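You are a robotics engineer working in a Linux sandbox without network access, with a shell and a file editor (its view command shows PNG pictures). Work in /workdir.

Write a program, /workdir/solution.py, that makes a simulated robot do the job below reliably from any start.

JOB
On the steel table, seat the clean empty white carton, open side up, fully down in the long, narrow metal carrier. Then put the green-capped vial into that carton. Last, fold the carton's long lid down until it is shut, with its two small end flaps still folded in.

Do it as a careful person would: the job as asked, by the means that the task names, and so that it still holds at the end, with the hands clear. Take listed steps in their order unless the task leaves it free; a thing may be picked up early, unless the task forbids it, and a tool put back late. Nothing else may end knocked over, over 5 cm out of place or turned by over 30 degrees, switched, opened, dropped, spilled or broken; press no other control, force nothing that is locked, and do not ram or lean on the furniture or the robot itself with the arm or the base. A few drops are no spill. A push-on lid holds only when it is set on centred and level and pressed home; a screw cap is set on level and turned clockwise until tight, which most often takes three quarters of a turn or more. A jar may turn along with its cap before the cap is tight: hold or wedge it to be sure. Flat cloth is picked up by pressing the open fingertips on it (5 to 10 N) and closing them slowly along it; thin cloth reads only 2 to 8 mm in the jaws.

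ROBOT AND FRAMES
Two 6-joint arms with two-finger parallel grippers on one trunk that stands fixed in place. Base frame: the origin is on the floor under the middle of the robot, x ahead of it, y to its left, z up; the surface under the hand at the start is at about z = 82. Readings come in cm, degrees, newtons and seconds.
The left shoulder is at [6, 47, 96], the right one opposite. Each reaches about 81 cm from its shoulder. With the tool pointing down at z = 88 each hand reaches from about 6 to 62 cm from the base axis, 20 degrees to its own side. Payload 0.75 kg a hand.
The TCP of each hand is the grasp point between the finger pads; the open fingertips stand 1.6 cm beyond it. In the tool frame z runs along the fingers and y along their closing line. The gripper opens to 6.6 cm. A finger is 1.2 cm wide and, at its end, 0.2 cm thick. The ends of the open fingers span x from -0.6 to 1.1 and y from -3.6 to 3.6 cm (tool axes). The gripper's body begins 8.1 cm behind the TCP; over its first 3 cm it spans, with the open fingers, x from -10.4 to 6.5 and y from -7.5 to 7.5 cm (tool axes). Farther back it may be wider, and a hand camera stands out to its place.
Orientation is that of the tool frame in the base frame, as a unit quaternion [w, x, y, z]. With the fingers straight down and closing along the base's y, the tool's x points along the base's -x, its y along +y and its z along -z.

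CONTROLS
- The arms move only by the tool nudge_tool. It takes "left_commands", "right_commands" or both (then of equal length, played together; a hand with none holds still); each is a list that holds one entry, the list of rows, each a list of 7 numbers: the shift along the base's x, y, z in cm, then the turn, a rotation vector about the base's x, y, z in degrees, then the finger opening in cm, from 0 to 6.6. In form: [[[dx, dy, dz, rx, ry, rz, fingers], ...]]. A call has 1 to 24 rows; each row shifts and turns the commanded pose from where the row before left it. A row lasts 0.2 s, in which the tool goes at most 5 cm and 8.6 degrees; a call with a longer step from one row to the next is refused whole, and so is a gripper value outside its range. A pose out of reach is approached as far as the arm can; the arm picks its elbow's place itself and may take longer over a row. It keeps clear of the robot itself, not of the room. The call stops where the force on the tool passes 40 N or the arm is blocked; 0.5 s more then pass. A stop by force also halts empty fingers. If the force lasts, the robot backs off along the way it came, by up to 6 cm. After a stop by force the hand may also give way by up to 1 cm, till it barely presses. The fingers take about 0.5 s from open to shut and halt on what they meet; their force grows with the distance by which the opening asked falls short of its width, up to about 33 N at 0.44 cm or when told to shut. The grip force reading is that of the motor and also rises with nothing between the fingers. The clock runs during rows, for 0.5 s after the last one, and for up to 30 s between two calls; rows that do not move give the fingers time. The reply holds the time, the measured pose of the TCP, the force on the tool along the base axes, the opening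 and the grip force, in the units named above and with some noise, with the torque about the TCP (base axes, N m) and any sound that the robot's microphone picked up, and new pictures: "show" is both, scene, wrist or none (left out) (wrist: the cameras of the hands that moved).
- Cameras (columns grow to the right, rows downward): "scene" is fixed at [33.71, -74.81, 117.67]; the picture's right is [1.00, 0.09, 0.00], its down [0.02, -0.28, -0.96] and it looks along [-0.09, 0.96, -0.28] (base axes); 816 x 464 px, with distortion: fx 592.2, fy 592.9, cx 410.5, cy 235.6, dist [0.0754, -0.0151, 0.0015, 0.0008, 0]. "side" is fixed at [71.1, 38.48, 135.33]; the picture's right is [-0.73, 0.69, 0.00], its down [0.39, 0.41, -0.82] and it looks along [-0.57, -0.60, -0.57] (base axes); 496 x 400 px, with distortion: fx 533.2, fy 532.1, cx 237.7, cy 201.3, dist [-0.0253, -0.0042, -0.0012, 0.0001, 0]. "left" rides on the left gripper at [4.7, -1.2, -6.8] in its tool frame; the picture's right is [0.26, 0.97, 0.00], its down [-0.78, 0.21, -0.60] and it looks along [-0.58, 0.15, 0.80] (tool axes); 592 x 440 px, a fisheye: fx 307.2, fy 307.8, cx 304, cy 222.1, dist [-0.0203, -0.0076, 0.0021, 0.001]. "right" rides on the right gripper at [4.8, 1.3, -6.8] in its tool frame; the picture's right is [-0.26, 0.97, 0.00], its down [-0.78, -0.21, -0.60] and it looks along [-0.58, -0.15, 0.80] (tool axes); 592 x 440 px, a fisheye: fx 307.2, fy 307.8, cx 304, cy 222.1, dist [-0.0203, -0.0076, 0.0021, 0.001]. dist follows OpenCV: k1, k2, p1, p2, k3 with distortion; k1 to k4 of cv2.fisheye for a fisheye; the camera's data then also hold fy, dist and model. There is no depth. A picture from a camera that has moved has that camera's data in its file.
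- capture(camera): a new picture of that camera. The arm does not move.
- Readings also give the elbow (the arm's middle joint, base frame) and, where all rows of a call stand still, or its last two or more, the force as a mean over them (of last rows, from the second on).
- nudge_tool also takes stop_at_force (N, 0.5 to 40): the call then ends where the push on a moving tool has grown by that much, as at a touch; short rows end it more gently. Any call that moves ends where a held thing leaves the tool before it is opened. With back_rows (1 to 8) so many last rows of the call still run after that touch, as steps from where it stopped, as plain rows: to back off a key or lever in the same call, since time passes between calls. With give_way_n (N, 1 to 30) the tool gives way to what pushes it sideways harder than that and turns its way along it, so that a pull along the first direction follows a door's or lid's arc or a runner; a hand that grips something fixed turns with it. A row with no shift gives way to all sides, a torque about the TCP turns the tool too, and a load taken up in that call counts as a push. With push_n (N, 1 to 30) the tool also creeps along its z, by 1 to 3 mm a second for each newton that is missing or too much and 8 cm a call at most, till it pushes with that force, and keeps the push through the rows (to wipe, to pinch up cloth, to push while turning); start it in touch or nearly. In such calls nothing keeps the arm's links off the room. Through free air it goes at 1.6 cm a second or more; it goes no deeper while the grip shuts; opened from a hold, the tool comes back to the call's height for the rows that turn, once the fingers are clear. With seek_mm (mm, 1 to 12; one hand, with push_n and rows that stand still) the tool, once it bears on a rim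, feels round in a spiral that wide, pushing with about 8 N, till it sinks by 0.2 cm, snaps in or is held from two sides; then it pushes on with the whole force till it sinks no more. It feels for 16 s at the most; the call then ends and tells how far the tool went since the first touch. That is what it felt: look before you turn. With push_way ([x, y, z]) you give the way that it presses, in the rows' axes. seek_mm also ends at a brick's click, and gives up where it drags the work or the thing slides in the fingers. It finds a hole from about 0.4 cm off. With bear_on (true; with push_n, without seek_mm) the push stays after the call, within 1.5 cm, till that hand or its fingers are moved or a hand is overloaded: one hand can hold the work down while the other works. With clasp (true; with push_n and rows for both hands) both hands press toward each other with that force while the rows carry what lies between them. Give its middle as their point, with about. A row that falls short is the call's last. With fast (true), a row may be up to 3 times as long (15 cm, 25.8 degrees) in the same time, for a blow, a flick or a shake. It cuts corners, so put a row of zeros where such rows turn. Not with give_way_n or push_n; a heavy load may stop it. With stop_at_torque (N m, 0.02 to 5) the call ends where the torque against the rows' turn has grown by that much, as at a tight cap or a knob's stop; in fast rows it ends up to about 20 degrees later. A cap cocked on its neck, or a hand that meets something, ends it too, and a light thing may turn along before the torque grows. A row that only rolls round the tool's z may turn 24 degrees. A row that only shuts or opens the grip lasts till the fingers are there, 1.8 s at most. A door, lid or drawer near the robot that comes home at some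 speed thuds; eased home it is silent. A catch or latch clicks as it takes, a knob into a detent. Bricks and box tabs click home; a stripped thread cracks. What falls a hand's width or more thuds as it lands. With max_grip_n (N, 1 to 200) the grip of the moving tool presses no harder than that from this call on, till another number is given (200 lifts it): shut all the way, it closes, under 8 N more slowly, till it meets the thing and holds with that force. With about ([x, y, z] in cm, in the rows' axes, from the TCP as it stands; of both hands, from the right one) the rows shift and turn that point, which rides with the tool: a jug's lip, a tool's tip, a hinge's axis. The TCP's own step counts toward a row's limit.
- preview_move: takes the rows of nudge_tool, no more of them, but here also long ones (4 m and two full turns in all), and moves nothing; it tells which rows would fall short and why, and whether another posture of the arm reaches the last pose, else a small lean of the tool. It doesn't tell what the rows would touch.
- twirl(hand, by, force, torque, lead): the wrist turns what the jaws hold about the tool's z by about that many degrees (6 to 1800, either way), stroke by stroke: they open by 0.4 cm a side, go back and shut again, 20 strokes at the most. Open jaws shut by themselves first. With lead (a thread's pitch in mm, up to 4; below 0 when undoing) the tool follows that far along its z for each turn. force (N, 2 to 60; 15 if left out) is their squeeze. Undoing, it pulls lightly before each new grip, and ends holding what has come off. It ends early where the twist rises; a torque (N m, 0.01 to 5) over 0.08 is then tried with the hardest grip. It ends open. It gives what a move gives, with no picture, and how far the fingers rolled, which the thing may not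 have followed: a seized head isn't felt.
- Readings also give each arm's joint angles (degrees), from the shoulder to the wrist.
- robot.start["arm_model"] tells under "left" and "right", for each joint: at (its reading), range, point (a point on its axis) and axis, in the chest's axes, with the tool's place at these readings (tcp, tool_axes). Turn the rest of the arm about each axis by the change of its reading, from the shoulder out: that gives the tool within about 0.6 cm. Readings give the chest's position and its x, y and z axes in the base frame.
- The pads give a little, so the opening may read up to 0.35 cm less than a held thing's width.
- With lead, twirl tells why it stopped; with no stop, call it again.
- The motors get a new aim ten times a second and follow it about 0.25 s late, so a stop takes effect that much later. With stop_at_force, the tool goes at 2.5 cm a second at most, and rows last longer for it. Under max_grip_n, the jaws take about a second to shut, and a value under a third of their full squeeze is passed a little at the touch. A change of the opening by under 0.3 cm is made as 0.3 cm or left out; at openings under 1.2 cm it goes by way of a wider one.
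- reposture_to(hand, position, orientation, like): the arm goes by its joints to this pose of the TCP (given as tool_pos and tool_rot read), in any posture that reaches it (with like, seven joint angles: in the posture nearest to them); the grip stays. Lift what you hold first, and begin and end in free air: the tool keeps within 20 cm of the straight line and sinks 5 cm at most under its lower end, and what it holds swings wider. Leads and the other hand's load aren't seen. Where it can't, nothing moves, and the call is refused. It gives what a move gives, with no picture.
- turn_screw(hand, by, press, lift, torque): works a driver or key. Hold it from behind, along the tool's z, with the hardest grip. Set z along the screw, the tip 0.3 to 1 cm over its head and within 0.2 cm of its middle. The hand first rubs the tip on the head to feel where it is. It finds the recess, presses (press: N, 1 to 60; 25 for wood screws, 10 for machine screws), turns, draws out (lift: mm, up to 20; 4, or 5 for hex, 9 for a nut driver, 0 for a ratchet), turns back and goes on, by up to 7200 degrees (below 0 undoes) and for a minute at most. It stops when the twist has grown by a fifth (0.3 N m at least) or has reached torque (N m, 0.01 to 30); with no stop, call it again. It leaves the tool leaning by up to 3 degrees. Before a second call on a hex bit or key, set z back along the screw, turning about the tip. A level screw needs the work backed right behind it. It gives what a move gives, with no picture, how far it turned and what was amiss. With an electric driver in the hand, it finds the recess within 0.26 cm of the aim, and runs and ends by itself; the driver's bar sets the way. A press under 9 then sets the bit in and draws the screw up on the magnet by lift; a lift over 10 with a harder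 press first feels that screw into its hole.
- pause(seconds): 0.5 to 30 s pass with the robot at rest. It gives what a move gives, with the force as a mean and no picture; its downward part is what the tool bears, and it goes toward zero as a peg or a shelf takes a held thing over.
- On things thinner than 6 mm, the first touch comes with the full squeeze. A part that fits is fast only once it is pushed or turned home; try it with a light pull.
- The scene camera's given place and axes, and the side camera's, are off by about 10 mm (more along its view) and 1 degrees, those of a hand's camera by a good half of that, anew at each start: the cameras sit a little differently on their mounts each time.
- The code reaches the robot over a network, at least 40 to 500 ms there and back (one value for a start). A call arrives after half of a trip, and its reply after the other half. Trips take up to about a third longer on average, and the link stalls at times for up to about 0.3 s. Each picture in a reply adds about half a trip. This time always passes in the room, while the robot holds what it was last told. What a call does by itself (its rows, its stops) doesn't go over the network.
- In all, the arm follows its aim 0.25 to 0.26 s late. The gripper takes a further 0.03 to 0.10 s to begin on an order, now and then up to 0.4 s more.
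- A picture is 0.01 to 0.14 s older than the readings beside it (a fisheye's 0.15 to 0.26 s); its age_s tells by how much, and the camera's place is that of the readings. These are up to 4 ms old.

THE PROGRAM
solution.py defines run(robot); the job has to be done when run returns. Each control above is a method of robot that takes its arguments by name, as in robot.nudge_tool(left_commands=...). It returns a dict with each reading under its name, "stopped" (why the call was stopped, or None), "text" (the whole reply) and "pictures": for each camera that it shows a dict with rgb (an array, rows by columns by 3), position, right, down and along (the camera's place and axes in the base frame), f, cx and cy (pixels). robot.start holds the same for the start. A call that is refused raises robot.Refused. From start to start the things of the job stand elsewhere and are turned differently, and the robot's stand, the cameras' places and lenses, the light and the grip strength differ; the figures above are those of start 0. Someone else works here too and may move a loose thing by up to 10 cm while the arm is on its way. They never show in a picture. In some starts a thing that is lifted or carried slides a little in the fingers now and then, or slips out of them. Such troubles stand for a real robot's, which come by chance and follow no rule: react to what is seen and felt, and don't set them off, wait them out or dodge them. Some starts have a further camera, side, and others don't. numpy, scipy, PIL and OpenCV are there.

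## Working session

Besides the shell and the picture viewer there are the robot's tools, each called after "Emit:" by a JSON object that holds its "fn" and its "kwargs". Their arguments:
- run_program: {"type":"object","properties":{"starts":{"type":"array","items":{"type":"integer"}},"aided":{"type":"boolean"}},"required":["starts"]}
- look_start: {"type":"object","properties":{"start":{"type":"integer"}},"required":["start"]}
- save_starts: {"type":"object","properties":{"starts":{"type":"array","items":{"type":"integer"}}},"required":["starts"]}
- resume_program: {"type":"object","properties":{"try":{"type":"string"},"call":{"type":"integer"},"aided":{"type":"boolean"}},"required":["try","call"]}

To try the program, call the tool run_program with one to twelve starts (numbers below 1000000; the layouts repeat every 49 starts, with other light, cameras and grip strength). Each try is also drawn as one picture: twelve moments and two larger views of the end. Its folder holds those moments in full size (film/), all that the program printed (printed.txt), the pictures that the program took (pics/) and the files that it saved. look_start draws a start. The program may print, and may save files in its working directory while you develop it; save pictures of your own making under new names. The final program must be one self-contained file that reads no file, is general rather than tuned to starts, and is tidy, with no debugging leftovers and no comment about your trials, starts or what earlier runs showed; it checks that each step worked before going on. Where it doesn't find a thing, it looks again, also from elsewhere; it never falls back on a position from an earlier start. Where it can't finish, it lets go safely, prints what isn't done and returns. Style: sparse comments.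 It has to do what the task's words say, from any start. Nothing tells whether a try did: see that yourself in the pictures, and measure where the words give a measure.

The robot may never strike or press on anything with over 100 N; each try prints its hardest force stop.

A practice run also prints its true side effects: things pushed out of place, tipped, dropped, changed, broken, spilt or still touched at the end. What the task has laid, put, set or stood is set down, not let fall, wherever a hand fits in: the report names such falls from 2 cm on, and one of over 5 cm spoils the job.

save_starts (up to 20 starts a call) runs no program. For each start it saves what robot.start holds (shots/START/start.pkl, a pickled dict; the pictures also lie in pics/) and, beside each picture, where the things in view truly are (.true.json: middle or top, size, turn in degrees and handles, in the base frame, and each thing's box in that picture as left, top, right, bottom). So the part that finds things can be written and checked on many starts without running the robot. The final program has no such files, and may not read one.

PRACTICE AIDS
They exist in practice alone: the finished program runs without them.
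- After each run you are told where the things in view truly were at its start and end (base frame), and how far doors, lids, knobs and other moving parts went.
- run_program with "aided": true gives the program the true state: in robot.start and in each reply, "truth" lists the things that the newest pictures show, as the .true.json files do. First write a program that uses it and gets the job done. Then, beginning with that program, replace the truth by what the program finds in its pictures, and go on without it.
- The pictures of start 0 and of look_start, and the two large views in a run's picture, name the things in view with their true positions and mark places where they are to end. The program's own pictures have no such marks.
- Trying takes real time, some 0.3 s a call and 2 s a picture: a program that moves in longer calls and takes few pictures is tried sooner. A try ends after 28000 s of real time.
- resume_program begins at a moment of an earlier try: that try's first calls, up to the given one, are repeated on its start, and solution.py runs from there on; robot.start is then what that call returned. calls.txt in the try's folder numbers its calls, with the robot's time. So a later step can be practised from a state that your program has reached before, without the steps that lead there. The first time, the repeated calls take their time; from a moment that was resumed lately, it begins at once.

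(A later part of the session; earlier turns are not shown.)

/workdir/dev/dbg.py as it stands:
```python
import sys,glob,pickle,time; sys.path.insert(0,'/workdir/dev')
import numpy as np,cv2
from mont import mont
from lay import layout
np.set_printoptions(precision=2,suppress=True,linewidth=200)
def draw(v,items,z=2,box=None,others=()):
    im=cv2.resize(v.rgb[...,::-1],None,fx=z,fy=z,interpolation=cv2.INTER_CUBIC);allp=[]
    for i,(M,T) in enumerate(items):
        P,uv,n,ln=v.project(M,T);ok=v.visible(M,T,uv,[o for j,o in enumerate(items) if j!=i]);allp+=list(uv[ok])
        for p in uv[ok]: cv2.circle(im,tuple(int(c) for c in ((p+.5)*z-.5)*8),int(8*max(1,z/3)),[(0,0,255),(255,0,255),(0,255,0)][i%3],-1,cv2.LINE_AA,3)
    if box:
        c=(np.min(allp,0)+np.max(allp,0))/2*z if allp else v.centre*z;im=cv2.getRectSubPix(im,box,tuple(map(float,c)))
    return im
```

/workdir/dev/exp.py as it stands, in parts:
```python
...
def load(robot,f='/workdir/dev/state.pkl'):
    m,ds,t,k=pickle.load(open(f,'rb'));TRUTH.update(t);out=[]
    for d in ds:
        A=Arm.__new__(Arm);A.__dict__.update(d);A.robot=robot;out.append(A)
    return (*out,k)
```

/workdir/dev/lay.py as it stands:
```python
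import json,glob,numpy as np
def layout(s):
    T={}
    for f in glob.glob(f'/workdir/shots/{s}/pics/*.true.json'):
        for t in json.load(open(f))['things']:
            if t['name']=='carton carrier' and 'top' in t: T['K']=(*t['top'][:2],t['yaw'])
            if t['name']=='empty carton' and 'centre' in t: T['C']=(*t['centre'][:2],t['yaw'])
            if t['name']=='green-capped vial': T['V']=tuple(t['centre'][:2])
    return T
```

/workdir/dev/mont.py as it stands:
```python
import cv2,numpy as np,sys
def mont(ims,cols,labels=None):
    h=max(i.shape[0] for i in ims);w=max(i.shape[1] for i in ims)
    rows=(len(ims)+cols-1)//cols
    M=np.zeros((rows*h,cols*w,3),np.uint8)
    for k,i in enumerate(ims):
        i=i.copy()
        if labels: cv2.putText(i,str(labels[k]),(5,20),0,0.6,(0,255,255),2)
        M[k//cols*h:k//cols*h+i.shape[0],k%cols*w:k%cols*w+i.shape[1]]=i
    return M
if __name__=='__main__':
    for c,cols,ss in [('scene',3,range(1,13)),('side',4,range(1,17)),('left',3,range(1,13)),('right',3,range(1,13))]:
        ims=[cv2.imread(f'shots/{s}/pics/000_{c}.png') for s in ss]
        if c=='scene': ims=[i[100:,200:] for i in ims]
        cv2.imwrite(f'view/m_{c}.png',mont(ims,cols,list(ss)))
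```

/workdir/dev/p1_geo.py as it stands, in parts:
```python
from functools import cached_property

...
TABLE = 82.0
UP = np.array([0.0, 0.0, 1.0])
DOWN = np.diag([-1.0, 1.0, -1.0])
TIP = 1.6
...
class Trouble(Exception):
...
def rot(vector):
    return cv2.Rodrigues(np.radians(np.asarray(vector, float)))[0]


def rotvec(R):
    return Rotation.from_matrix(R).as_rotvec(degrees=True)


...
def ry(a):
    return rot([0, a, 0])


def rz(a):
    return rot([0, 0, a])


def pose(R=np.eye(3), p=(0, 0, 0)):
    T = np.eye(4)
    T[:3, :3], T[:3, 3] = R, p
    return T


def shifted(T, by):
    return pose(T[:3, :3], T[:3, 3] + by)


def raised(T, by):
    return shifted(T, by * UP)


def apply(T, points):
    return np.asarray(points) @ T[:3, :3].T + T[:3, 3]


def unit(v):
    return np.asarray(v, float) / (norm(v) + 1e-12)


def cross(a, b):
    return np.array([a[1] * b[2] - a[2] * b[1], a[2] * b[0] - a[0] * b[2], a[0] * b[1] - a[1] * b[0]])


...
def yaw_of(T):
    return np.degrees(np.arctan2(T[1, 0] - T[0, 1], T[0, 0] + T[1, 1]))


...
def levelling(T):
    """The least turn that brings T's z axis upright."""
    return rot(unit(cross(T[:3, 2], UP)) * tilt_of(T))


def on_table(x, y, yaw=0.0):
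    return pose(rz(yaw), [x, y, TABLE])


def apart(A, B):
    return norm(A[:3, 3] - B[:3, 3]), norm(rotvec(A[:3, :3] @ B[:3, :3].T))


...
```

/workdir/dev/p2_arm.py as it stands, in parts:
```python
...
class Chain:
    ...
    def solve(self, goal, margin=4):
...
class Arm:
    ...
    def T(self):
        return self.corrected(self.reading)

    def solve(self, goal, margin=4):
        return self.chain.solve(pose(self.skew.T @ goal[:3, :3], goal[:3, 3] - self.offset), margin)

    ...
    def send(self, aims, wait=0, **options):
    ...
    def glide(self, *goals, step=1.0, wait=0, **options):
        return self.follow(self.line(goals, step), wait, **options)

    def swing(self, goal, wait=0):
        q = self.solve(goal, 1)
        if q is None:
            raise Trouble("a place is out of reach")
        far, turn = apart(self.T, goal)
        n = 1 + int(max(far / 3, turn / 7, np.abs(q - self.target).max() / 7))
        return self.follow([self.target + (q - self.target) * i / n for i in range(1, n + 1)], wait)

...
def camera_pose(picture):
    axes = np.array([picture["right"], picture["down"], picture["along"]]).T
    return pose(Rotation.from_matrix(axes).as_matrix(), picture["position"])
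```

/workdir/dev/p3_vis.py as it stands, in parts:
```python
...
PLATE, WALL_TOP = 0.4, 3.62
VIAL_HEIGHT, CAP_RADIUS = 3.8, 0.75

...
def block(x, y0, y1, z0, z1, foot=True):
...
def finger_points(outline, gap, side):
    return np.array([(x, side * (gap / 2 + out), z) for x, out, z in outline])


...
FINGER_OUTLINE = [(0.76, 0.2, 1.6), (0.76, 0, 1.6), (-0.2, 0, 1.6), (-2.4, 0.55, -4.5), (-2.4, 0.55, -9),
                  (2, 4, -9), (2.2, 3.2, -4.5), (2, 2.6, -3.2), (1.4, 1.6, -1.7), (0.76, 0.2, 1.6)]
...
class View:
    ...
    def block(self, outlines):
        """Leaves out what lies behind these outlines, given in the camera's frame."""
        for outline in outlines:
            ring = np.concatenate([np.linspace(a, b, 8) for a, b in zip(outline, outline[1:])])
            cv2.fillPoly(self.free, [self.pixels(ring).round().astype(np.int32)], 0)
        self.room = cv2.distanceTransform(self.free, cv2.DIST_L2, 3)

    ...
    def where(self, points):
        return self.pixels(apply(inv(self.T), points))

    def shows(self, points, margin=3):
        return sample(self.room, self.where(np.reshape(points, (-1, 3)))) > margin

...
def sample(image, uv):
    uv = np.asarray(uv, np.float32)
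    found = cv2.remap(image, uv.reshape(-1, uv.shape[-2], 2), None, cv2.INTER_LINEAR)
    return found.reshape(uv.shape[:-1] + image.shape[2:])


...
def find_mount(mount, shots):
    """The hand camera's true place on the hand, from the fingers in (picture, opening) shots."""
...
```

```bash
cd /workdir; cat dev/reach2.py; python dev/reach2.py 2>&1 | head -60; ls shots/3 shots/3/pics; cat shots/3/pics/*scene.true.json | python -c "import json,sys; [print(t) for t in json.load(sys.stdin)['things']]"
```

```text
import sys; sys.path.insert(0,'/workdir/dev')
from base import *
from lay import layout
st=pickle.load(open('shots/0/start.pkl','rb'));K={s:Kin(st,s) for s in('left','right')}
print(K['left'].pt[1],K['left'].lim.tolist())
def elbow(k,G):
    q=aik(k,G);return 0 if q is None else q[2]
def grasp(flip,t,off): return pose(rz(90*flip)@ry(-t)@DOWN,[-1.85,off,3.7])
for s in range(49):
    l=layout(s);C=pose(rz(l['C'][2]),[*l['C'][:2],82]);Kp=pose(rz(l['K'][2]),[*l['K'][:2],82.4])
    best=[]
    for sd,k in K.items():
        for flip in(1,-1):
            for t in range(-20,46,5):
                for off in(-1.2,0,1.2):
                    g=grasp(flip,t,off)
                    e1=min(elbow(k,pose(p=[0,0,h])@C@g) for h in(0,6))
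                    for e in(0,180):
                        e2=min(elbow(k,pose(p=[0,0,h])@Kp@pose(rz(e))@g) for h in(0,6))
                        best.append((min(min(e1,e2),48)-abs(t)*.1,sd[0],t,round(e1),round(e2)))
    b=max(best)
    d=lambda p:[round(np.linalg.norm(np.array(p[:2])-k.pt[1][:2])) for k in K.values()]
    if b[0]<46.4 or min(d(l['K']))>60 or d(l['K'])[1]>63: print(s,b[1:],'C',l['C'],d(l['C']),'K',l['K'],d(l['K']),'V',d(l['V']))
[ 6.   47.   96.01] [[-175.0, 175.0], [-104.0, 70.0], [2.0, 178.0], [-175.0, 175.0], [-105.0, 126.0], [-175.0, 175.0]]
0 ('r', 20, 54, 101) C (40.8, 5.3, -16.0) [54, 63] K (39.0, -13.7, 3.0) [69, 47] V [75, 33]
1 ('l', 15, 71, 49) C (41.4, 12.5, -24.0) [49, 69] K (46.0, 1.4, -89.0) [61, 63] V [65, 40]
2 ('l', 20, 82, 53) C (50.2, 14.9, 16.0) [55, 76] K (39.7, -4.3, 167.0) [61, 54] V [74, 44]
7 ('l', 20, 60, 53) C (34.5, 4.6, -33.0) [51, 59] K (53.0, 5.8, 77.0) [63, 71] V [67, 43]
8 ('r', 0, 0, 77) C (49.9, 3.8, 24.0) [62, 67] K (47.4, -18.4, -19.0) [77, 50] V [74, 44]
11 ('r', 20, 49, 102) C (38.0, 5.5, 96.0) [52, 61] K (28.6, -6.3, -75.0) [58, 47] V [68, 33]
12 ('r', 35, 48, 92) C (31.2, 2.8, -104.0) [51, 56] K (48.9, -11.3, -17.0) [72, 56] V [78, 40]
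14 ('r', 45, 45, 119) C (34.3, 14.3, -169.0) [43, 68] K (34.1, -6.6, 127.0) [61, 49] V [75, 33]
18 ('l', 45, 84, 45) C (53.2, 13.7, 4.0) [58, 77] K (48.0, -5.3, -104.0) [67, 59] V [76, 47]
19 ('l', 35, 80, 51) C (44.2, 23.7, -13.0) [45, 80] K (57.3, 3.9, 82.0) [67, 72] V [68, 46]
21 ('l', 35, 58, 49) C (41.8, 15.3, -4.0) [48, 72] K (40.7, -8.3, 75.0) [65, 52] V [78, 40]
23 ('r', 35, 53, 97) C (40.7, 5.1, -76.0) [54, 63] K (47.0, -10.2, 151.0) [70, 55] V [78, 39]
25 ('r', 45, 50, 85) C (29.8, 8.3, -142.0) [45, 60] K (44.5, -9.2, 5.0) [68, 54] V [72, 40]
26 ('r', 25, 52, 99) C (33.1, 10.7, -41.0) [45, 64] K (44.7, -16.3, -8.0) [74, 49] V [76, 36]
27 ('l', 20, 81, 53) C (39.6, 24.6, -167.0) [40, 79] K (40.4, -5.6, -163.0) [63, 54] V [70, 38]
28 ('l', 0, 53, 69) C (53.5, 16.4, -89.0) [57, 79] K (37.4, 8.8, -141.0) [49, 64] V [67, 43]
31 ('l', 45, 94, 48) C (42.1, 6.4, -174.0) [54, 64] K (60.3, 2.7, 32.0) [70, 74] V [75, 46]
32 ('r', 0, 0, 0) C (48.9, 12.3, 100.0) [55, 73] K (55.1, 1.7, -80.0) [67, 69] V [76, 48]
33 ('l', 45, 113, 50) C (43.8, 19.8, -75.0) [47, 77] K (44.8, -4.1, 97.0) [64, 58] V [73, 43]
34 ('l', 20, 79, 48) C (34.1, 18.5, 59.0) [40, 71] K (35.8, -7.1, 80.0) [62, 50] V [73, 43]
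35 ('r', 35, 53, 111) C (27.4, 17.0, 168.0) [37, 67] K (31.5, -6.9, -71.0) [60, 48] V [73, 28]
36 ('l', 20, 78, 52) C (34.9, 14.6, 112.0) [43, 68] K (46.8, 0.5, -96.0) [62, 63] V [78, 40]
38 ('l', 25, 113, 50) C (38.4, 16.1, -142.0) [45, 71] K (42.2, -2.1, 98.0) [61, 58] V [77, 38]
39 ('l', 45, 108, 38) C (37.2, 5.7, -125.0) [52, 61] K (30.5, -9.0, 102.0) [61, 45] V [68, 34]
40 ('l', 5, 96, 53) C (34.3, 11.6, 0.0) [45, 65] K (48.5, 8.2, -8.0) [58, 70] V [73, 43]
44 ('l', 25, 87, 52) C (30.1, 12.6, -83.0) [42, 64] K (30.0, -12.2, 169.0) [64, 42] V [68, 32]
45 ('l', 40, 106, 49) C (42.2, 9.8, 61.0) [52, 67] K (38.8, -8.3, 73.0) [64, 51] V [71, 40]
shots/3:
pics
start.pkl

shots/3/pics:
000_left.json
000_left.png
000_left.true.json
000_right.json
000_right.png
000_right.true.json
000_scene.json
000_scene.png
000_scene.true.json
000_side.json
000_side.png
000_side.true.json
{'name': 'empty carton', 'centre': [37.2, 13.8, 84.0], 'size': [3.8, 11.8, 4.1], 'yaw': -115.0, 'tilt': 0, 'foot_top_z': [82.0, 86.1], 'box': [283, 314, 324, 393]}
{'name': 'carton carrier', 'top': [37.2, -3.7, 82.4], 'size': [4.6, 12.2], 'yaw': -131.0}
{'name': 'green-capped vial', 'centre': [39.4, -18.8, 83.7], 'size': [1.6, 1.6, 3.4], 'yaw': -90.0, 'tilt': 0, 'foot_top_z': [82.0, 85.4], 'box': [463, 272, 473, 291]}
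{'name': 'empty carton', 'top': [37.2, 13.8, 82.2], 'size': [3.5, 11.5], 'yaw': -115.0}
{'name': 'carton lid', 'centre': [35.9, 11.0, 87.6], 'handles': [[35.5, 10.0, 88.8]], 'moves': 'turns', 'axis': [0.91, -0.41, 0.0], 'pivot': [36.4, 12.1, 86.2], 'now': 130.3, 'shut_open': [0.0, 165.0], 'box': [311, 293, 341, 359]}
{'name': 'front dust flap', 'centre': [33.1, 15.6, 86.1], 'handles': [[34.1, 15.2, 86.1]], 'moves': 'turns', 'axis': [-0.41, -0.91, 0.0], 'pivot': [31.8, 16.2, 86.0], 'now': -0.0, 'shut_open': [0.0, 150.0], 'box': [292, 348, 321, 364]}
{'name': 'rear dust flap', 'centre': [41.3, 11.9, 86.1], 'handles': [[40.3, 12.4, 86.1]], 'moves': 'turns', 'axis': [0.41, 0.91, 0.0], 'pivot': [42.6, 11.3, 86.0], 'now': -0.0, 'shut_open': [0.0, 150.0], 'box': [285, 314, 313, 327]}
{'name': 'carton carrier', 'centre': [37.2, -3.7, 83.8], 'size': [4.7, 20.4, 3.6], 'yaw': -131.0, 'tilt': 0, 'foot_top_z': [82.0, 85.6], 'box': [386, 282, 423, 361]}
{'name': 'front dust flap', 'centre': [55.0, 17.0, 87.3], 'handles': [[54.5, 17.0, 88.3]], 'moves': 'turns', 'axis': [0.07, -1.0, 0.0], 'pivot': [55.5, 17.1, 86.0], 'now': 112.0, 'shut_open': [0.0, 150.0], 'box': [208, 278, 232, 299]}
{'name': 'flip-off cap', 'centre': [39.4, -18.8, 85.6], 'size': [1.5, 1.5, 0.4], 'yaw': -90.0, 'tilt': 0, 'foot_top_z': [85.4, 85.8], 'box': [464, 267, 473, 273]}
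{'name': 'packed vial', 'centre': [57.0, 18.0, 84.1], 'size': [1.6, 1.6, 3.8], 'yaw': 153.0, 'tilt': 0, 'foot_top_z': [82.2, 86.0], 'box': [204, 292, 209, 299]}
{'name': 'packed vial', 'centre': [57.2, 16.3, 84.1], 'size': [1.6, 1.6, 3.8], 'yaw': -75.0, 'tilt': 0, 'foot_top_z': [82.2, 86.0]}
{'name': 'packed vial', 'centre': [59.1, 18.2, 84.1], 'size': [1.6, 1.6, 3.8], 'yaw': 81.0, 'tilt': 0, 'foot_top_z': [82.2, 86.0], 'box': [197, 287, 208, 297]}
{'name': 'carton lid', 'centre': [61.6, 14.5, 87.7], 'handles': [[61.7, 13.6, 89.0]], 'moves': 'turns', 'axis': [1.0, 0.07, 0.0], 'pivot': [61.5, 15.6, 86.2], 'now': 125.0, 'shut_open': [0.0, 165.0], 'box': [195, 245, 242, 291]}
{'name': 'packed vial', 'centre': [59.3, 16.5, 84.1], 'size': [1.6, 1.6, 3.8], 'yaw': -37.0, 'tilt': 0, 'foot_top_z': [82.2, 86.0], 'box': [207, 283, 215, 292]}
{'name': 'packed vial', 'centre': [61.3, 18.3, 84.1], 'size': [1.6, 1.6, 3.8], 'yaw': 39.0, 'tilt': 0, 'foot_top_z': [82.2, 86.0], 'box': [190, 283, 201, 292]}
```

View /workdir/start0/pics/000_scene.png

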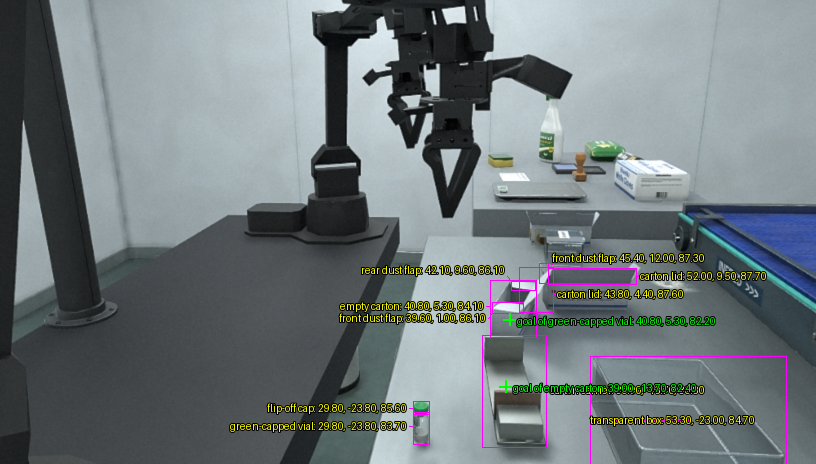

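View /workdir/start0/pics/000_side.png

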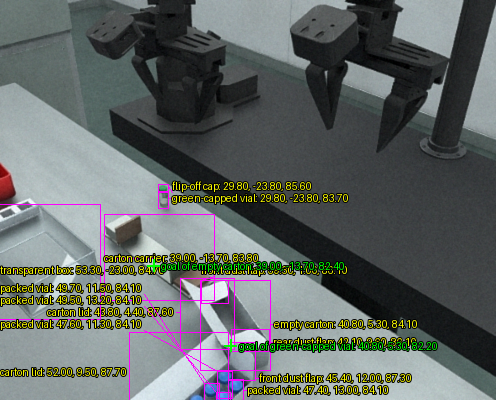

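```bash
cd /workdir; cat > dev/obst.py <<'E'
from dbg import *
from p3_vis import *
import json
def things(s):
    out={}
    for f in glob.glob(f'/workdir/shots/{s}/pics/*.true.json'):
        for t in json.load(open(f))['things']:
            if 'centre' in t: out.setdefault(t['name'],t)
    return out
def rect(T,x0,x1,y0,y1,n=12):
    return apply(T,[(x,y,0) for x in np.linspace(x0,x1,n) for y in np.linspace(y0,y1,2*n)])[:,:2]
def truth_obst(s):
    l=layout(s);V=np.array(l['V'])
    return on_table(V[0]+23.5,V[1]+.8,0),on_table(V[0]+22,V[1]+35.5,-88)
if __name__=='__main__':
  names={}
  for s in range(49):
    l=layout(s);th=things(s)
    for n,t in th.items(): names.setdefault(n,[]).append((s,np.array(t['centre'][:2])-l['V'],t.get('yaw'),t.get('size')))
    B,F=truth_obst(s);b=rect(B,-5.5,5.5,-8,8);f=rect(F,-1.9,4.2,-7,7)
    k=rect(on_table(*l['K']),-2.3,2.3,-10.2,10.2);c=rect(on_table(*l['C']),-1.9,4.3,-5.9,5.9);v=np.array([l['V']])
    d=lambda a,b:round(float(norm(a[:,None]-b,axis=2).min()),1)
    print(s,'K-B',d(k,b),'K-F',d(k,f),'K-V',d(k,v),'K-C',d(k,c),'C-B',d(c,b),'C-F',d(c,f),'Cx-Vx',round(l['C'][0]-l['V'][0]),'Kx-Vx',round(l['K'][0]-l['V'][0]),end=' | ' if s%2==0 else '\n')
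  print()
  for n,a in names.items():
    p=np.array([x[1] for x in a]);print(n,len(a),p.min(0),p.max(0),a[0][3],sorted(set(x[2] for x in a if x[2] is not None))[:12])
E
cd dev; python obst.py
```

```text
0 K-B 6.0 K-F 11.4 K-V 7.4 K-C 2.5 C-B 14.2 C-F 0.0 Cx-Vx 11 Kx-Vx 9 | 1 K-B 4.1 K-F 13.6 K-V 14.5 K-C 1.7 C-B 11.1 C-F 0.1 Cx-Vx 12 Kx-Vx 17
2 K-B 16.2 K-F 12.5 K-V 4.1 K-C 6.8 C-B 20.0 C-F 0.0 Cx-Vx 11 Kx-Vx 0 | 3 K-B 11.1 K-F 21.1 K-V 7.8 K-C 6.5 C-B 24.1 C-F 11.2 Cx-Vx -2 Kx-Vx -2
4 K-B 11.2 K-F 5.1 K-V 8.8 K-C 8.6 C-B 24.7 C-F 5.5 Cx-Vx 4 Kx-Vx 8 | 5 K-B 2.8 K-F 11.4 K-V 10.4 K-C 3.7 C-B 18.7 C-F 7.6 Cx-Vx 4 Kx-Vx 11
6 K-B 9.8 K-F 17.5 K-V 9.0 K-C 7.7 C-B 26.1 C-F 1.0 Cx-Vx 7 Kx-Vx 1 | 7 K-B 6.3 K-F 8.0 K-V 21.4 K-C 1.5 C-B 15.7 C-F 12.8 Cx-Vx 0 Kx-Vx 19
8 K-B 4.9 K-F 21.3 K-V 4.8 K-C 6.0 C-B 9.9 C-F 3.8 Cx-Vx 10 Kx-Vx 8 | 9 K-B 10.2 K-F 7.1 K-V 20.5 K-C 0.9 C-B 26.5 C-F 11.9 Cx-Vx -4 Kx-Vx 8
10 K-B 2.7 K-F 7.8 K-V 11.8 K-C 3.1 C-B 22.7 C-F 8.4 Cx-Vx 0 Kx-Vx 10 | 11 K-B 4.7 K-F 13.7 K-V 8.4 K-C 5.0 C-B 13.9 C-F 2.0 Cx-Vx 15 Kx-Vx 5
12 K-B 6.0 K-F 8.9 K-V 6.3 K-C 12.6 C-B 23.9 C-F 16.7 Cx-Vx -7 Kx-Vx 10 | 13 K-B 7.6 K-F 10.4 K-V 16.1 K-C 2.6 C-B 23.4 C-F 13.6 Cx-Vx -4 Kx-Vx 6
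14 K-B 12.4 K-F 6.9 K-V 9.4 K-C 8.3 C-B 25.9 C-F 7.1 Cx-Vx 5 Kx-Vx 5 | 15 K-B 4.9 K-F 4.5 K-V 12.2 K-C 3.9 C-B 24.9 C-F 1.7 Cx-Vx 7 Kx-Vx 10
16 K-B 11.0 K-F 11.6 K-V 5.5 K-C 6.1 C-B 9.0 C-F 4.1 Cx-Vx 18 Kx-Vx 4 | 17 K-B 7.7 K-F 10.6 K-V 16.4 K-C 8.4 C-B 24.4 C-F 7.3 Cx-Vx 5 Kx-Vx 5
18 K-B 3.7 K-F 17.2 K-V 12.0 K-C 11.2 C-B 18.4 C-F 0.7 Cx-Vx 10 Kx-Vx 5 | 19 K-B 5.3 K-F 10.3 K-V 19.4 K-C 9.4 C-B 23.5 C-F 3.6 Cx-Vx 7 Kx-Vx 20
20 K-B 5.2 K-F 23.4 K-V 4.9 K-C 8.9 C-B 17.3 C-F 5.9 Cx-Vx 6 Kx-Vx 2 | 21 K-B 7.0 K-F 16.1 K-V 13.2 K-C 14.6 C-B 26.5 C-F 7.6 Cx-Vx 3 Kx-Vx 2
22 K-B 5.5 K-F 9.7 K-V 8.1 K-C 2.2 C-B 19.1 C-F 5.0 Cx-Vx 4 Kx-Vx 9 | 23 K-B 7.6 K-F 7.9 K-V 6.3 K-C 3.5 C-B 19.2 C-F 6.3 Cx-Vx 3 Kx-Vx 9
24 K-B 8.2 K-F 24.5 K-V 5.4 K-C 9.1 C-B 9.7 C-F 7.6 Cx-Vx 8 Kx-Vx 0 | 25 K-B 4.7 K-F 11.7 K-V 8.6 K-C 7.6 C-B 22.9 C-F 16.4 Cx-Vx -5 Kx-Vx 10
26 K-B 3.7 K-F 13.6 K-V 8.3 K-C 14.7 C-B 26.1 C-F 7.7 Cx-Vx 0 Kx-Vx 12 | 27 K-B 3.2 K-F 9.8 K-V 10.7 K-C 13.4 C-B 29.9 C-F 3.1 Cx-Vx 9 Kx-Vx 10
28 K-B 9.1 K-F 11.5 K-V 16.0 K-C 7.7 C-B 17.1 C-F 0.2 Cx-Vx 20 Kx-Vx 4 | 29 K-B 14.7 K-F 12.5 K-V 3.0 K-C 8.5 C-B 23.9 C-F 2.3 Cx-Vx 10 Kx-Vx 1
30 K-B 13.1 K-F 15.0 K-V 2.9 K-C 2.1 C-B 15.4 C-F 0.9 Cx-Vx 10 Kx-Vx 1 | 31 K-B 2.9 K-F 0.4 K-V 24.5 K-C 9.3 C-B 18.8 C-F 13.8 Cx-Vx 0 Kx-Vx 18
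32 K-B 10.5 K-F 6.7 K-V 16.5 K-C 7.3 C-B 22.6 C-F 4.5 Cx-Vx 5 Kx-Vx 11 | 33 K-B 4.9 K-F 12.9 K-V 11.5 K-C 16.5 C-B 27.6 C-F 2.4 Cx-Vx 6 Kx-Vx 7
34 K-B 10.0 K-F 20.0 K-V 8.9 K-C 18.7 C-B 29.6 C-F 11.4 Cx-Vx -4 Kx-Vx -2 | 35 K-B 8.2 K-F 8.8 K-V 11.4 K-C 15.6 C-B 28.6 C-F 8.4 Cx-Vx 5 Kx-Vx 9
36 K-B 12.2 K-F 5.1 K-V 22.8 K-C 8.8 C-B 33.7 C-F 12.3 Cx-Vx -3 Kx-Vx 8 | 37 K-B 2.5 K-F 12.1 K-V 17.6 K-C 2.9 C-B 22.5 C-F 6.9 Cx-Vx 1 Kx-Vx 13
38 K-B 12.2 K-F 5.7 K-V 18.4 K-C 9.0 C-B 28.7 C-F 8.0 Cx-Vx 2 Kx-Vx 6 | 39 K-B 2.1 K-F 16.9 K-V 6.1 K-C 3.5 C-B 9.4 C-F 5.1 Cx-Vx 12 Kx-Vx 6
40 K-B 10.2 K-F 0.7 K-V 18.6 K-C 7.2 C-B 23.4 C-F 14.3 Cx-Vx -4 Kx-Vx 11 | 41 K-B 4.1 K-F 13.5 K-V 13.5 K-C 1.8 C-B 12.2 C-F 1.7 Cx-Vx 11 Kx-Vx 8
42 K-B 10.5 K-F 7.1 K-V 20.2 K-C 2.3 C-B 20.3 C-F 0.6 Cx-Vx 8 Kx-Vx 7 | 43 K-B 2.8 K-F 20.1 K-V 9.8 K-C 20.9 C-B 31.0 C-F 5.4 Cx-Vx 4 Kx-Vx 5
44 K-B 7.1 K-F 15.2 K-V 4.3 K-C 9.9 C-B 19.4 C-F 1.1 Cx-Vx 8 Kx-Vx 8 | 45 K-B 2.7 K-F 20.3 K-V 9.2 K-C 12.9 C-B 16.2 C-F 1.1 Cx-Vx 8 Kx-Vx 5
46 K-B 6.5 K-F 13.2 K-V 13.1 K-C 2.4 C-B 11.1 C-F 4.4 Cx-Vx 11 Kx-Vx 3 | 47 K-B 12.4 K-F 22.7 K-V 7.2 K-C 18.1 C-B 23.9 C-F 4.0 Cx-Vx 6 Kx-Vx -4
48 K-B 3.0 K-F 14.9 K-V 10.1 K-C 1.4 C-B 11.7 C-F 6.6 Cx-Vx 9 Kx-Vx 12 | 
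empty carton 49 [-7.2 18.4] [20.4 43.4] [3.8, 11.8, 4.1] [-174.0, -169.0, -167.0, -142.0, -139.0, -134.0, -125.0, -123.0, -115.0, -108.0, -104.0, -99.0]
green-capped vial 49 [0. 0.] [0. 0.] [1.6, 1.6, 3.4] [-90.0]
carton lid 49 [-8.  16.7] [20.5 43.9] None []
flip-off cap 43 [0. 0.] [0. 0.] [1.5, 1.5, 0.4] [-90.0]
carton carrier 39 [-4.3  0.4] [20. 27.] [4.7, 20.4, 3.6] [-145.0, -141.0, -131.0, -119.0, -104.0, -98.0, -96.0, -95.0, -90.0, -80.0, -71.0, -43.0]
front dust flap 49 [-11.6  14.6] [16.6 69.9] None []
rear dust flap 46 [-7.6 20.4] [28.6 43.6] None []
transparent box 14 [23.5  0.8] [23.5  0.8] [16.0, 11.0, 5.5] [-88.0]
packed vial 44 [17.6 35.1] [19.7 37. ] [1.6, 1.6, 3.8] [-75.0, 81.0, 153.0]
tool drawer 11 [-6.2  2. ] [4.7 2. ] None []
sample box lid 9 [21.8 58.8] [21.8 58.8] None []
start button 5 [ 19.9 -36.7] [ 27.3 -36.7] None []
capless vial 5 [ 24. -26.] [ 24. -26.] [1.6, 1.6, 3.4] [-40.0]
reject tray 5 [ 23.  -24.7] [ 23.  -24.7] [9.0, 12.0, 4.5] [-93.0]
stop button 4 [ 19.9 -43.6] [ 27.3 -43.6] None []
power switch 5 [ 27.9 -36.7] [ 35.3 -36.7] None []
lane feed button 2 [ 19.9 -50.4] [ 25.2 -50.4] None []
speed dial 2 [ 27.9 -43.6] [ 33.2 -43.6] None []
lidded sample box 4 [22.  58.8] [22.  58.8] [9.0, 6.5, 4.6] [-94.0]
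carton drawer 2 [-4.5 45.2] [-3.4 45.2] None []
vial rack 2 [ 23.  -13.7] [ 23.  -13.7] [3.2, 12.4, 1.8] [-90.0]
mode switch 1 [ 27.9 -50.4] [ 27.9 -50.4] None []
oil-stained carton 2 [23. 70.] [23. 70.] [3.8, 11.8, 4.1] [-90.0]
filled carton 1 [22.  36.3] [22.  36.3] [3.8, 11.8, 4.1] [-86.0]
```

```bash
cd /workdir; cat > dev/p4_hand.py <<'E'
from p3_vis import *


# ---------------------------------------------------------------- colours

def greenness(view):
    return view.features[..., 2] / 0.7 / (view.features[..., 0] + 19)


def green_caps(view):
    """The green blobs of a picture, each as the place where a cap of the known size would look so, and its ray."""
    green = greenness(view) * view.free
    count, labels, stats, _ = cv2.connectedComponentsWithStats((green > 0.14).astype(np.uint8))
    caps = []
    for i in range(1, count):
        if not 15 < stats[i, 4] < 12000:
            continue
        blob = labels == i
        excess = view.features[..., 2]
        around = cv2.dilate(blob.astype(np.uint8), np.ones((5, 5))) > 0
        v, u = np.nonzero(around & (excess > 0.45 * np.median(excess[blob])))
        hull = cv2.convexHull(np.c_[u, v].astype(np.float32))[:, 0]
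        rays = view.rays(hull)
        ray = unit(view.rays(hull.min(0) / 2 + hull.max(0) / 2))
        across = unit(cross(ray, view.T[:3, 1]))
        flat = (rays / (rays @ ray)[:, None]) @ np.array([across, cross(ray, across)]).T
        middle = (flat.min(0) + flat.max(0)) / 2
        width = norm(flat[:, None] - flat, axis=2).max() + 0.5 / view.f[0]
        if cv2.contourArea(flat.astype(np.float32)) > 0.18 * width ** 2:
            ray = unit(ray + middle[0] * across + middle[1] * cross(ray, across))
            caps.append((view.T[:3, 3] + ray * CAP_SPAN / width, ray))
    return caps


def share(view, mask, points):
    seen = view.shows(points)
    return sample(mask.astype(np.float32), view.where(points))[seen].mean() if seen.any() else 0.0


def patch(T, x, y, z):
    return apply(T, [(a, b, z) for a in np.linspace(-x, x, 7) for b in np.linspace(*y, 15)])


def is_filled(view, carton):
    blue = -view.features[..., 1] * 2 / (view.features[..., 0] + 19) > 0.45
    return share(view, blue, patch(carton, 1.6, (-5.5, 5.5), 3.9)) > 0.04


# ---------------------------------------------------------------- hands

TIP_MIDDLE = np.array([0.28, 0, TIP])
FINGER_SECTIONS = np.array([(-4.5, -2.4, 2.2, 3.2), (-1.7, -1.4, 1.4, 1.6), (-0.6, -1.0, 1.2, 1.14), (TIP, -0.2, 0.76, 0.2)])
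BODY = [(x, y * w, z) for x, w, z in [(6.7, 3.2, -6.5), (5, 3.2, -6.2), (3.3, 3.2, -7), (-10.4, 3, -8.1), (-6, 3, -8.1),
                                      (0, 7.5, -8.1), (0, 5.5, -6.3)] for y in (-1, 0, 1)]
CLEAR = 9.0


@cache
def tool_points(gap):
    """Points on the outside of the fingers and the gripper's body."""
    z = np.linspace(-4.5, TIP, 32)
    low, high, out = (np.interp(z, FINGER_SECTIONS[:, 0], column) for column in FINGER_SECTIONS.T[1:])
    return np.concatenate([np.c_[x, s * (gap / 2 + y), z] for x in (low, high) for y in (0 * z, out) for s in (-1, 1)] + [BODY])


def pointing(heading, tilt):
    """The tool pointing down and tilted toward the heading, with its camera behind."""
    return rz(heading) @ ry(-tilt) @ DOWN


def tip_at(R, point):
    return pose(R, point - R @ TIP_MIDDLE)


def vantage(R, points, margin, height=CLEAR):
    """The pose from which the hand camera has all the points before it."""
    P = points @ R
    foot = R @ [P[:, 0].max() + margin - 4.7, (P[:, 1].min() + P[:, 1].max()) / 2, P[:, 2].mean()]
    return pose(R, foot + R[:, 2] * ((TABLE + height - foot[2]) / R[2, 2] - TIP))


class Hand(Arm):
    def __init__(self, robot, side):
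        super().__init__(robot, side)
        self.home = pose(DOWN, [28, np.sign(self.chain.shoulder[1]) * 38, TABLE + 25])
        self.parked = False
        self.mount, self.mount_score = find_mount(self.nominal, [(robot.start["pictures"][side], self.gap)])

    def view(self, picture):
        view = View(picture, self.T @ self.mount)
        view.block([apply(inv(self.mount), finger_points(FINGER_OUTLINE, self.gap, s)) for s in (1, -1)])
        return view

    def picture(self):
        self.send([], 1)
        picture = self.robot.capture(camera=self.side)["pictures"][self.side]
        self.reading = camera_pose(picture) @ inv(self.nominal)
        return picture

    def look(self):
        return self.view(self.picture())

    def level(self, view, T, height):
        """Corrects the readings and the view so that the thing at T stands upright at its height."""
        before = self.T
        self.skew = levelling(T) @ self.skew
        self.offset = self.offset + UP * (height - (self.T @ inv(before) @ T)[2, 3])
        view.T = self.T @ self.mount
        return self.T @ inv(before) @ T

    def strain(self, *goals):
        """How awkward the worst of these poses is: a straight elbow makes the arm stop and stray."""
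        worst = 0
        for goal in goals:
            q = self.solve(goal)
            if q is None or q[2] < 36 or q[4] < 20 or abs(q[5]) > 163 or abs(q[3]) > 100:
                return np.inf
            worst = max(worst, (max(0, 60 - q[2]) / 8) ** 2 + (q[5] / 150) ** 4)
        return worst

    def heading(self, point):
        x, y = point[:2] - self.chain.shoulder[:2]
        return np.degrees(np.arctan2(y, x))

    def perch(self, T):
        """A pose over T and all that stands on the table."""
        inward = rz(self.heading(T[:3, 3])) @ [-1, 0, 0]
        over = raised(T, max(0, TABLE + 15 - T[2, 3]))
        return min((shifted(over, inward * d) for d in (0, 2, 4, 6)), key=lambda U: max(2, self.strain(U)))

    def travel(self, goal):
        self.parked = False
        far, turn = apart(self.T, goal)
        if far < 12 and turn < 25 and self.T[2, 3] > TABLE + CLEAR:
            return self.move(goal, step=1.5)
        self.withdraw()
        self.move(self.perch(self.T), step=2)
        for _ in range(3):
            if self.swing(self.perch(goal)):
                return self.move(goal, step=1.5)
        raise Trouble("the arm is blocked")

    def move(self, *goals, step=1.0):
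        if not (self.glide(*goals, step=step) or self.glide(goals[-1], step=0.7 * step)):
            raise Trouble("the arm is blocked")

    def withdraw(self):
        """Straight up out of whatever the fingers are in."""
        for height in (6, 8, CLEAR + TIP):
            goal = raised(self.T, TABLE + height - self.T[2, 3])
            if goal[2, 3] > self.T[2, 3] + 0.5 and self.solve(goal, 1) is not None:
                self.glide(goal)

    def park(self):
        if not self.parked:
            self.travel(self.home)
            self.parked = True

    def level_path(self, start, goal):
        """Poses from start to goal that keep a held thing upright, turning the way that the wrist allows."""
        turn = yaw_of(goal[:3, :3] @ start[:3, :3].T)
        ends = apply(start, self.chain.wrist), apply(goal, self.chain.wrist)
        for way in (turn, turn - 360 * np.sign(turn)):
            rest = rotvec((rz(way) @ start[:3, :3]).T @ goal[:3, :3])
            path = []
            for t in np.linspace(0, 1, 2 + int(max(abs(way) / 10, norm(ends[1] - ends[0]) / 3))):
                R = rz(way * t) @ start[:3, :3] @ rot(rest * t)
                path.append(pose(R, ends[0] + t * (ends[1] - ends[0]) - R @ self.chain.wrist))
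            joints = [self.solve(T, 2) for T in path]
            if all(q is not None for q in joints) and np.abs(np.diff(joints, axis=0)).max() < 45:
                return path
        raise Trouble("there is no level way there")
E
sed -i 's/from functools import cached_property/from functools import cache, cached_property/' dev/p1_geo.py
sed -i 's/^VIAL_HEIGHT, CAP_RADIUS = 3.8, 0.75/CAP_HEIGHT, CAP_SPAN = 3.6, 1.55/' dev/p3_vis.py
cat > dev/t7.py <<'E'
from dbg import *
from p4_hand import *
import json
class R: pass
def views(s):
    st=pickle.load(open(f'/workdir/shots/{s}/start.pkl','rb'));r=R();r.start=st;out={}
    for n,p in st['pictures'].items():
        out[n]=Hand(r,n).view(p) if n in('left','right') else View(p)
    return out
if __name__=='__main__':
  for s in range(0,49,2):
    l=layout(s);V=np.array([*l['V'],85.6]);line=f'{s} '
    F=on_table(V[0]+22,V[1]+36.3,-86);C=on_table(*l['C'])
    for n,v in views(s).items():
        line+=f' | {n[:2]} F{int(is_filled(v,F))}C{int(is_filled(v,C))}'
        for p,r in green_caps(v):
            d=(85.6-v.T[2,3])/r[2];q=v.T[:3,3]+d*r;ratio=norm(p-v.T[:3,3])/d
            if norm(q-V)<5: line+=f' *{ratio:.2f}'
            elif .6<ratio<1.6 and 10<q[0]<75 and abs(q[1])<45: line+=f' FP{q[:2].round()}{ratio:.2f}'
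    print(line)
E
cd dev; python t7.py
```

```text
0  | sc F0C0 *0.98 | ri F0C0 *0.96 | le F1C0 *0.98 | si F1C0 *0.94
2  | sc F0C0 *0.93 FP[ 69. -21.]0.71 | ri F0C0 *1.05 | le F1C0 | si F1C0 *0.97
4  | sc F1C0 *0.93 | ri F0C0 *0.96 | le F1C0 | si F1C0 *0.86
6  | sc F0C0 *0.92 | ri F0C0 *0.99 | le F1C0 *0.91 | si F1C0 *0.93
8  | sc F0C0 *1.00 | ri F0C0 *0.96 | le F1C0 | si F1C0 *0.95
10  | sc F1C0 *0.97 | ri F0C0 *1.00 | le F0C0 FP[ 35. -11.]0.96 | si F0C0 *0.92
12  | sc F1C0 *0.94 | ri F0C0 *0.98 | le F1C0 FP[73. 37.]1.06 | si F1C0 *0.92
14  | sc F1C0 *0.84 | ri F0C0 *0.96 | le F1C0 | si F1C0 *0.93
16  | sc F1C0 *0.91 | ri F0C0 *0.97 | le F1C0 | si F1C0 *0.84
18  | sc F1C0 *0.98 | ri F0C0 *0.98 | le F1C0 *0.99 | si F1C0 *0.96
20  | sc F1C0 *0.88 | ri F1C0 *0.97 | le F1C0 | si F1C0 *0.94
22  | sc F1C0 FP[ 27. -17.]0.92 | ri F0C0 | le F1C0 | si F1C0 *0.73
24  | sc F0C0 *0.92 | ri F0C0 *0.99 | le F1C0 | si F1C0 *0.92
26  | sc F1C0 *0.94 | ri F0C0 *0.92 | le F1C0 | si F1C0 *0.89
28  | sc F1C0 *0.88 | ri F0C0 *0.98 | le F1C0 | si F1C0 *0.90
30  | sc F0C0 *0.93 | ri F1C0 *0.97 | le F1C0 | si F1C0 *0.92
32  | sc F1C0 *1.00 | ri F0C0 *0.97 | le F0C0 FP[ 47. -14.]1.09 | si F1C0 *0.88
34  | sc F1C0 *0.99 | ri F0C0 | le F0C0 | si F1C0 *0.89
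36  | sc F1C0 *0.93 | ri F1C0 *1.03 | le F0C0 | si F1C0 *0.87
38  | sc F0C0 *0.98 | ri F1C0 *0.99 | le F1C0 | si F0C0 *0.92
40  | sc F1C0 *0.91 | ri F0C0 | le F0C0 | si F0C0 *0.92 FP[ 70. -16.]0.68
42  | sc F1C0 *0.87 | ri F1C0 *0.98 | le F1C0 | si F1C0 *0.96
44  | sc F1C0 *0.95 *1.17 | ri F1C0 *0.97 | le F1C0 | si F1C0 *0.84
46  | sc F1C0 *0.96 | ri F1C0 *0.99 | le F1C0 | si F1C0 *0.97
48  | sc F1C0 *0.98 | ri F1C0 *0.95 | le F1C0 | si F0C0 *0.84
```

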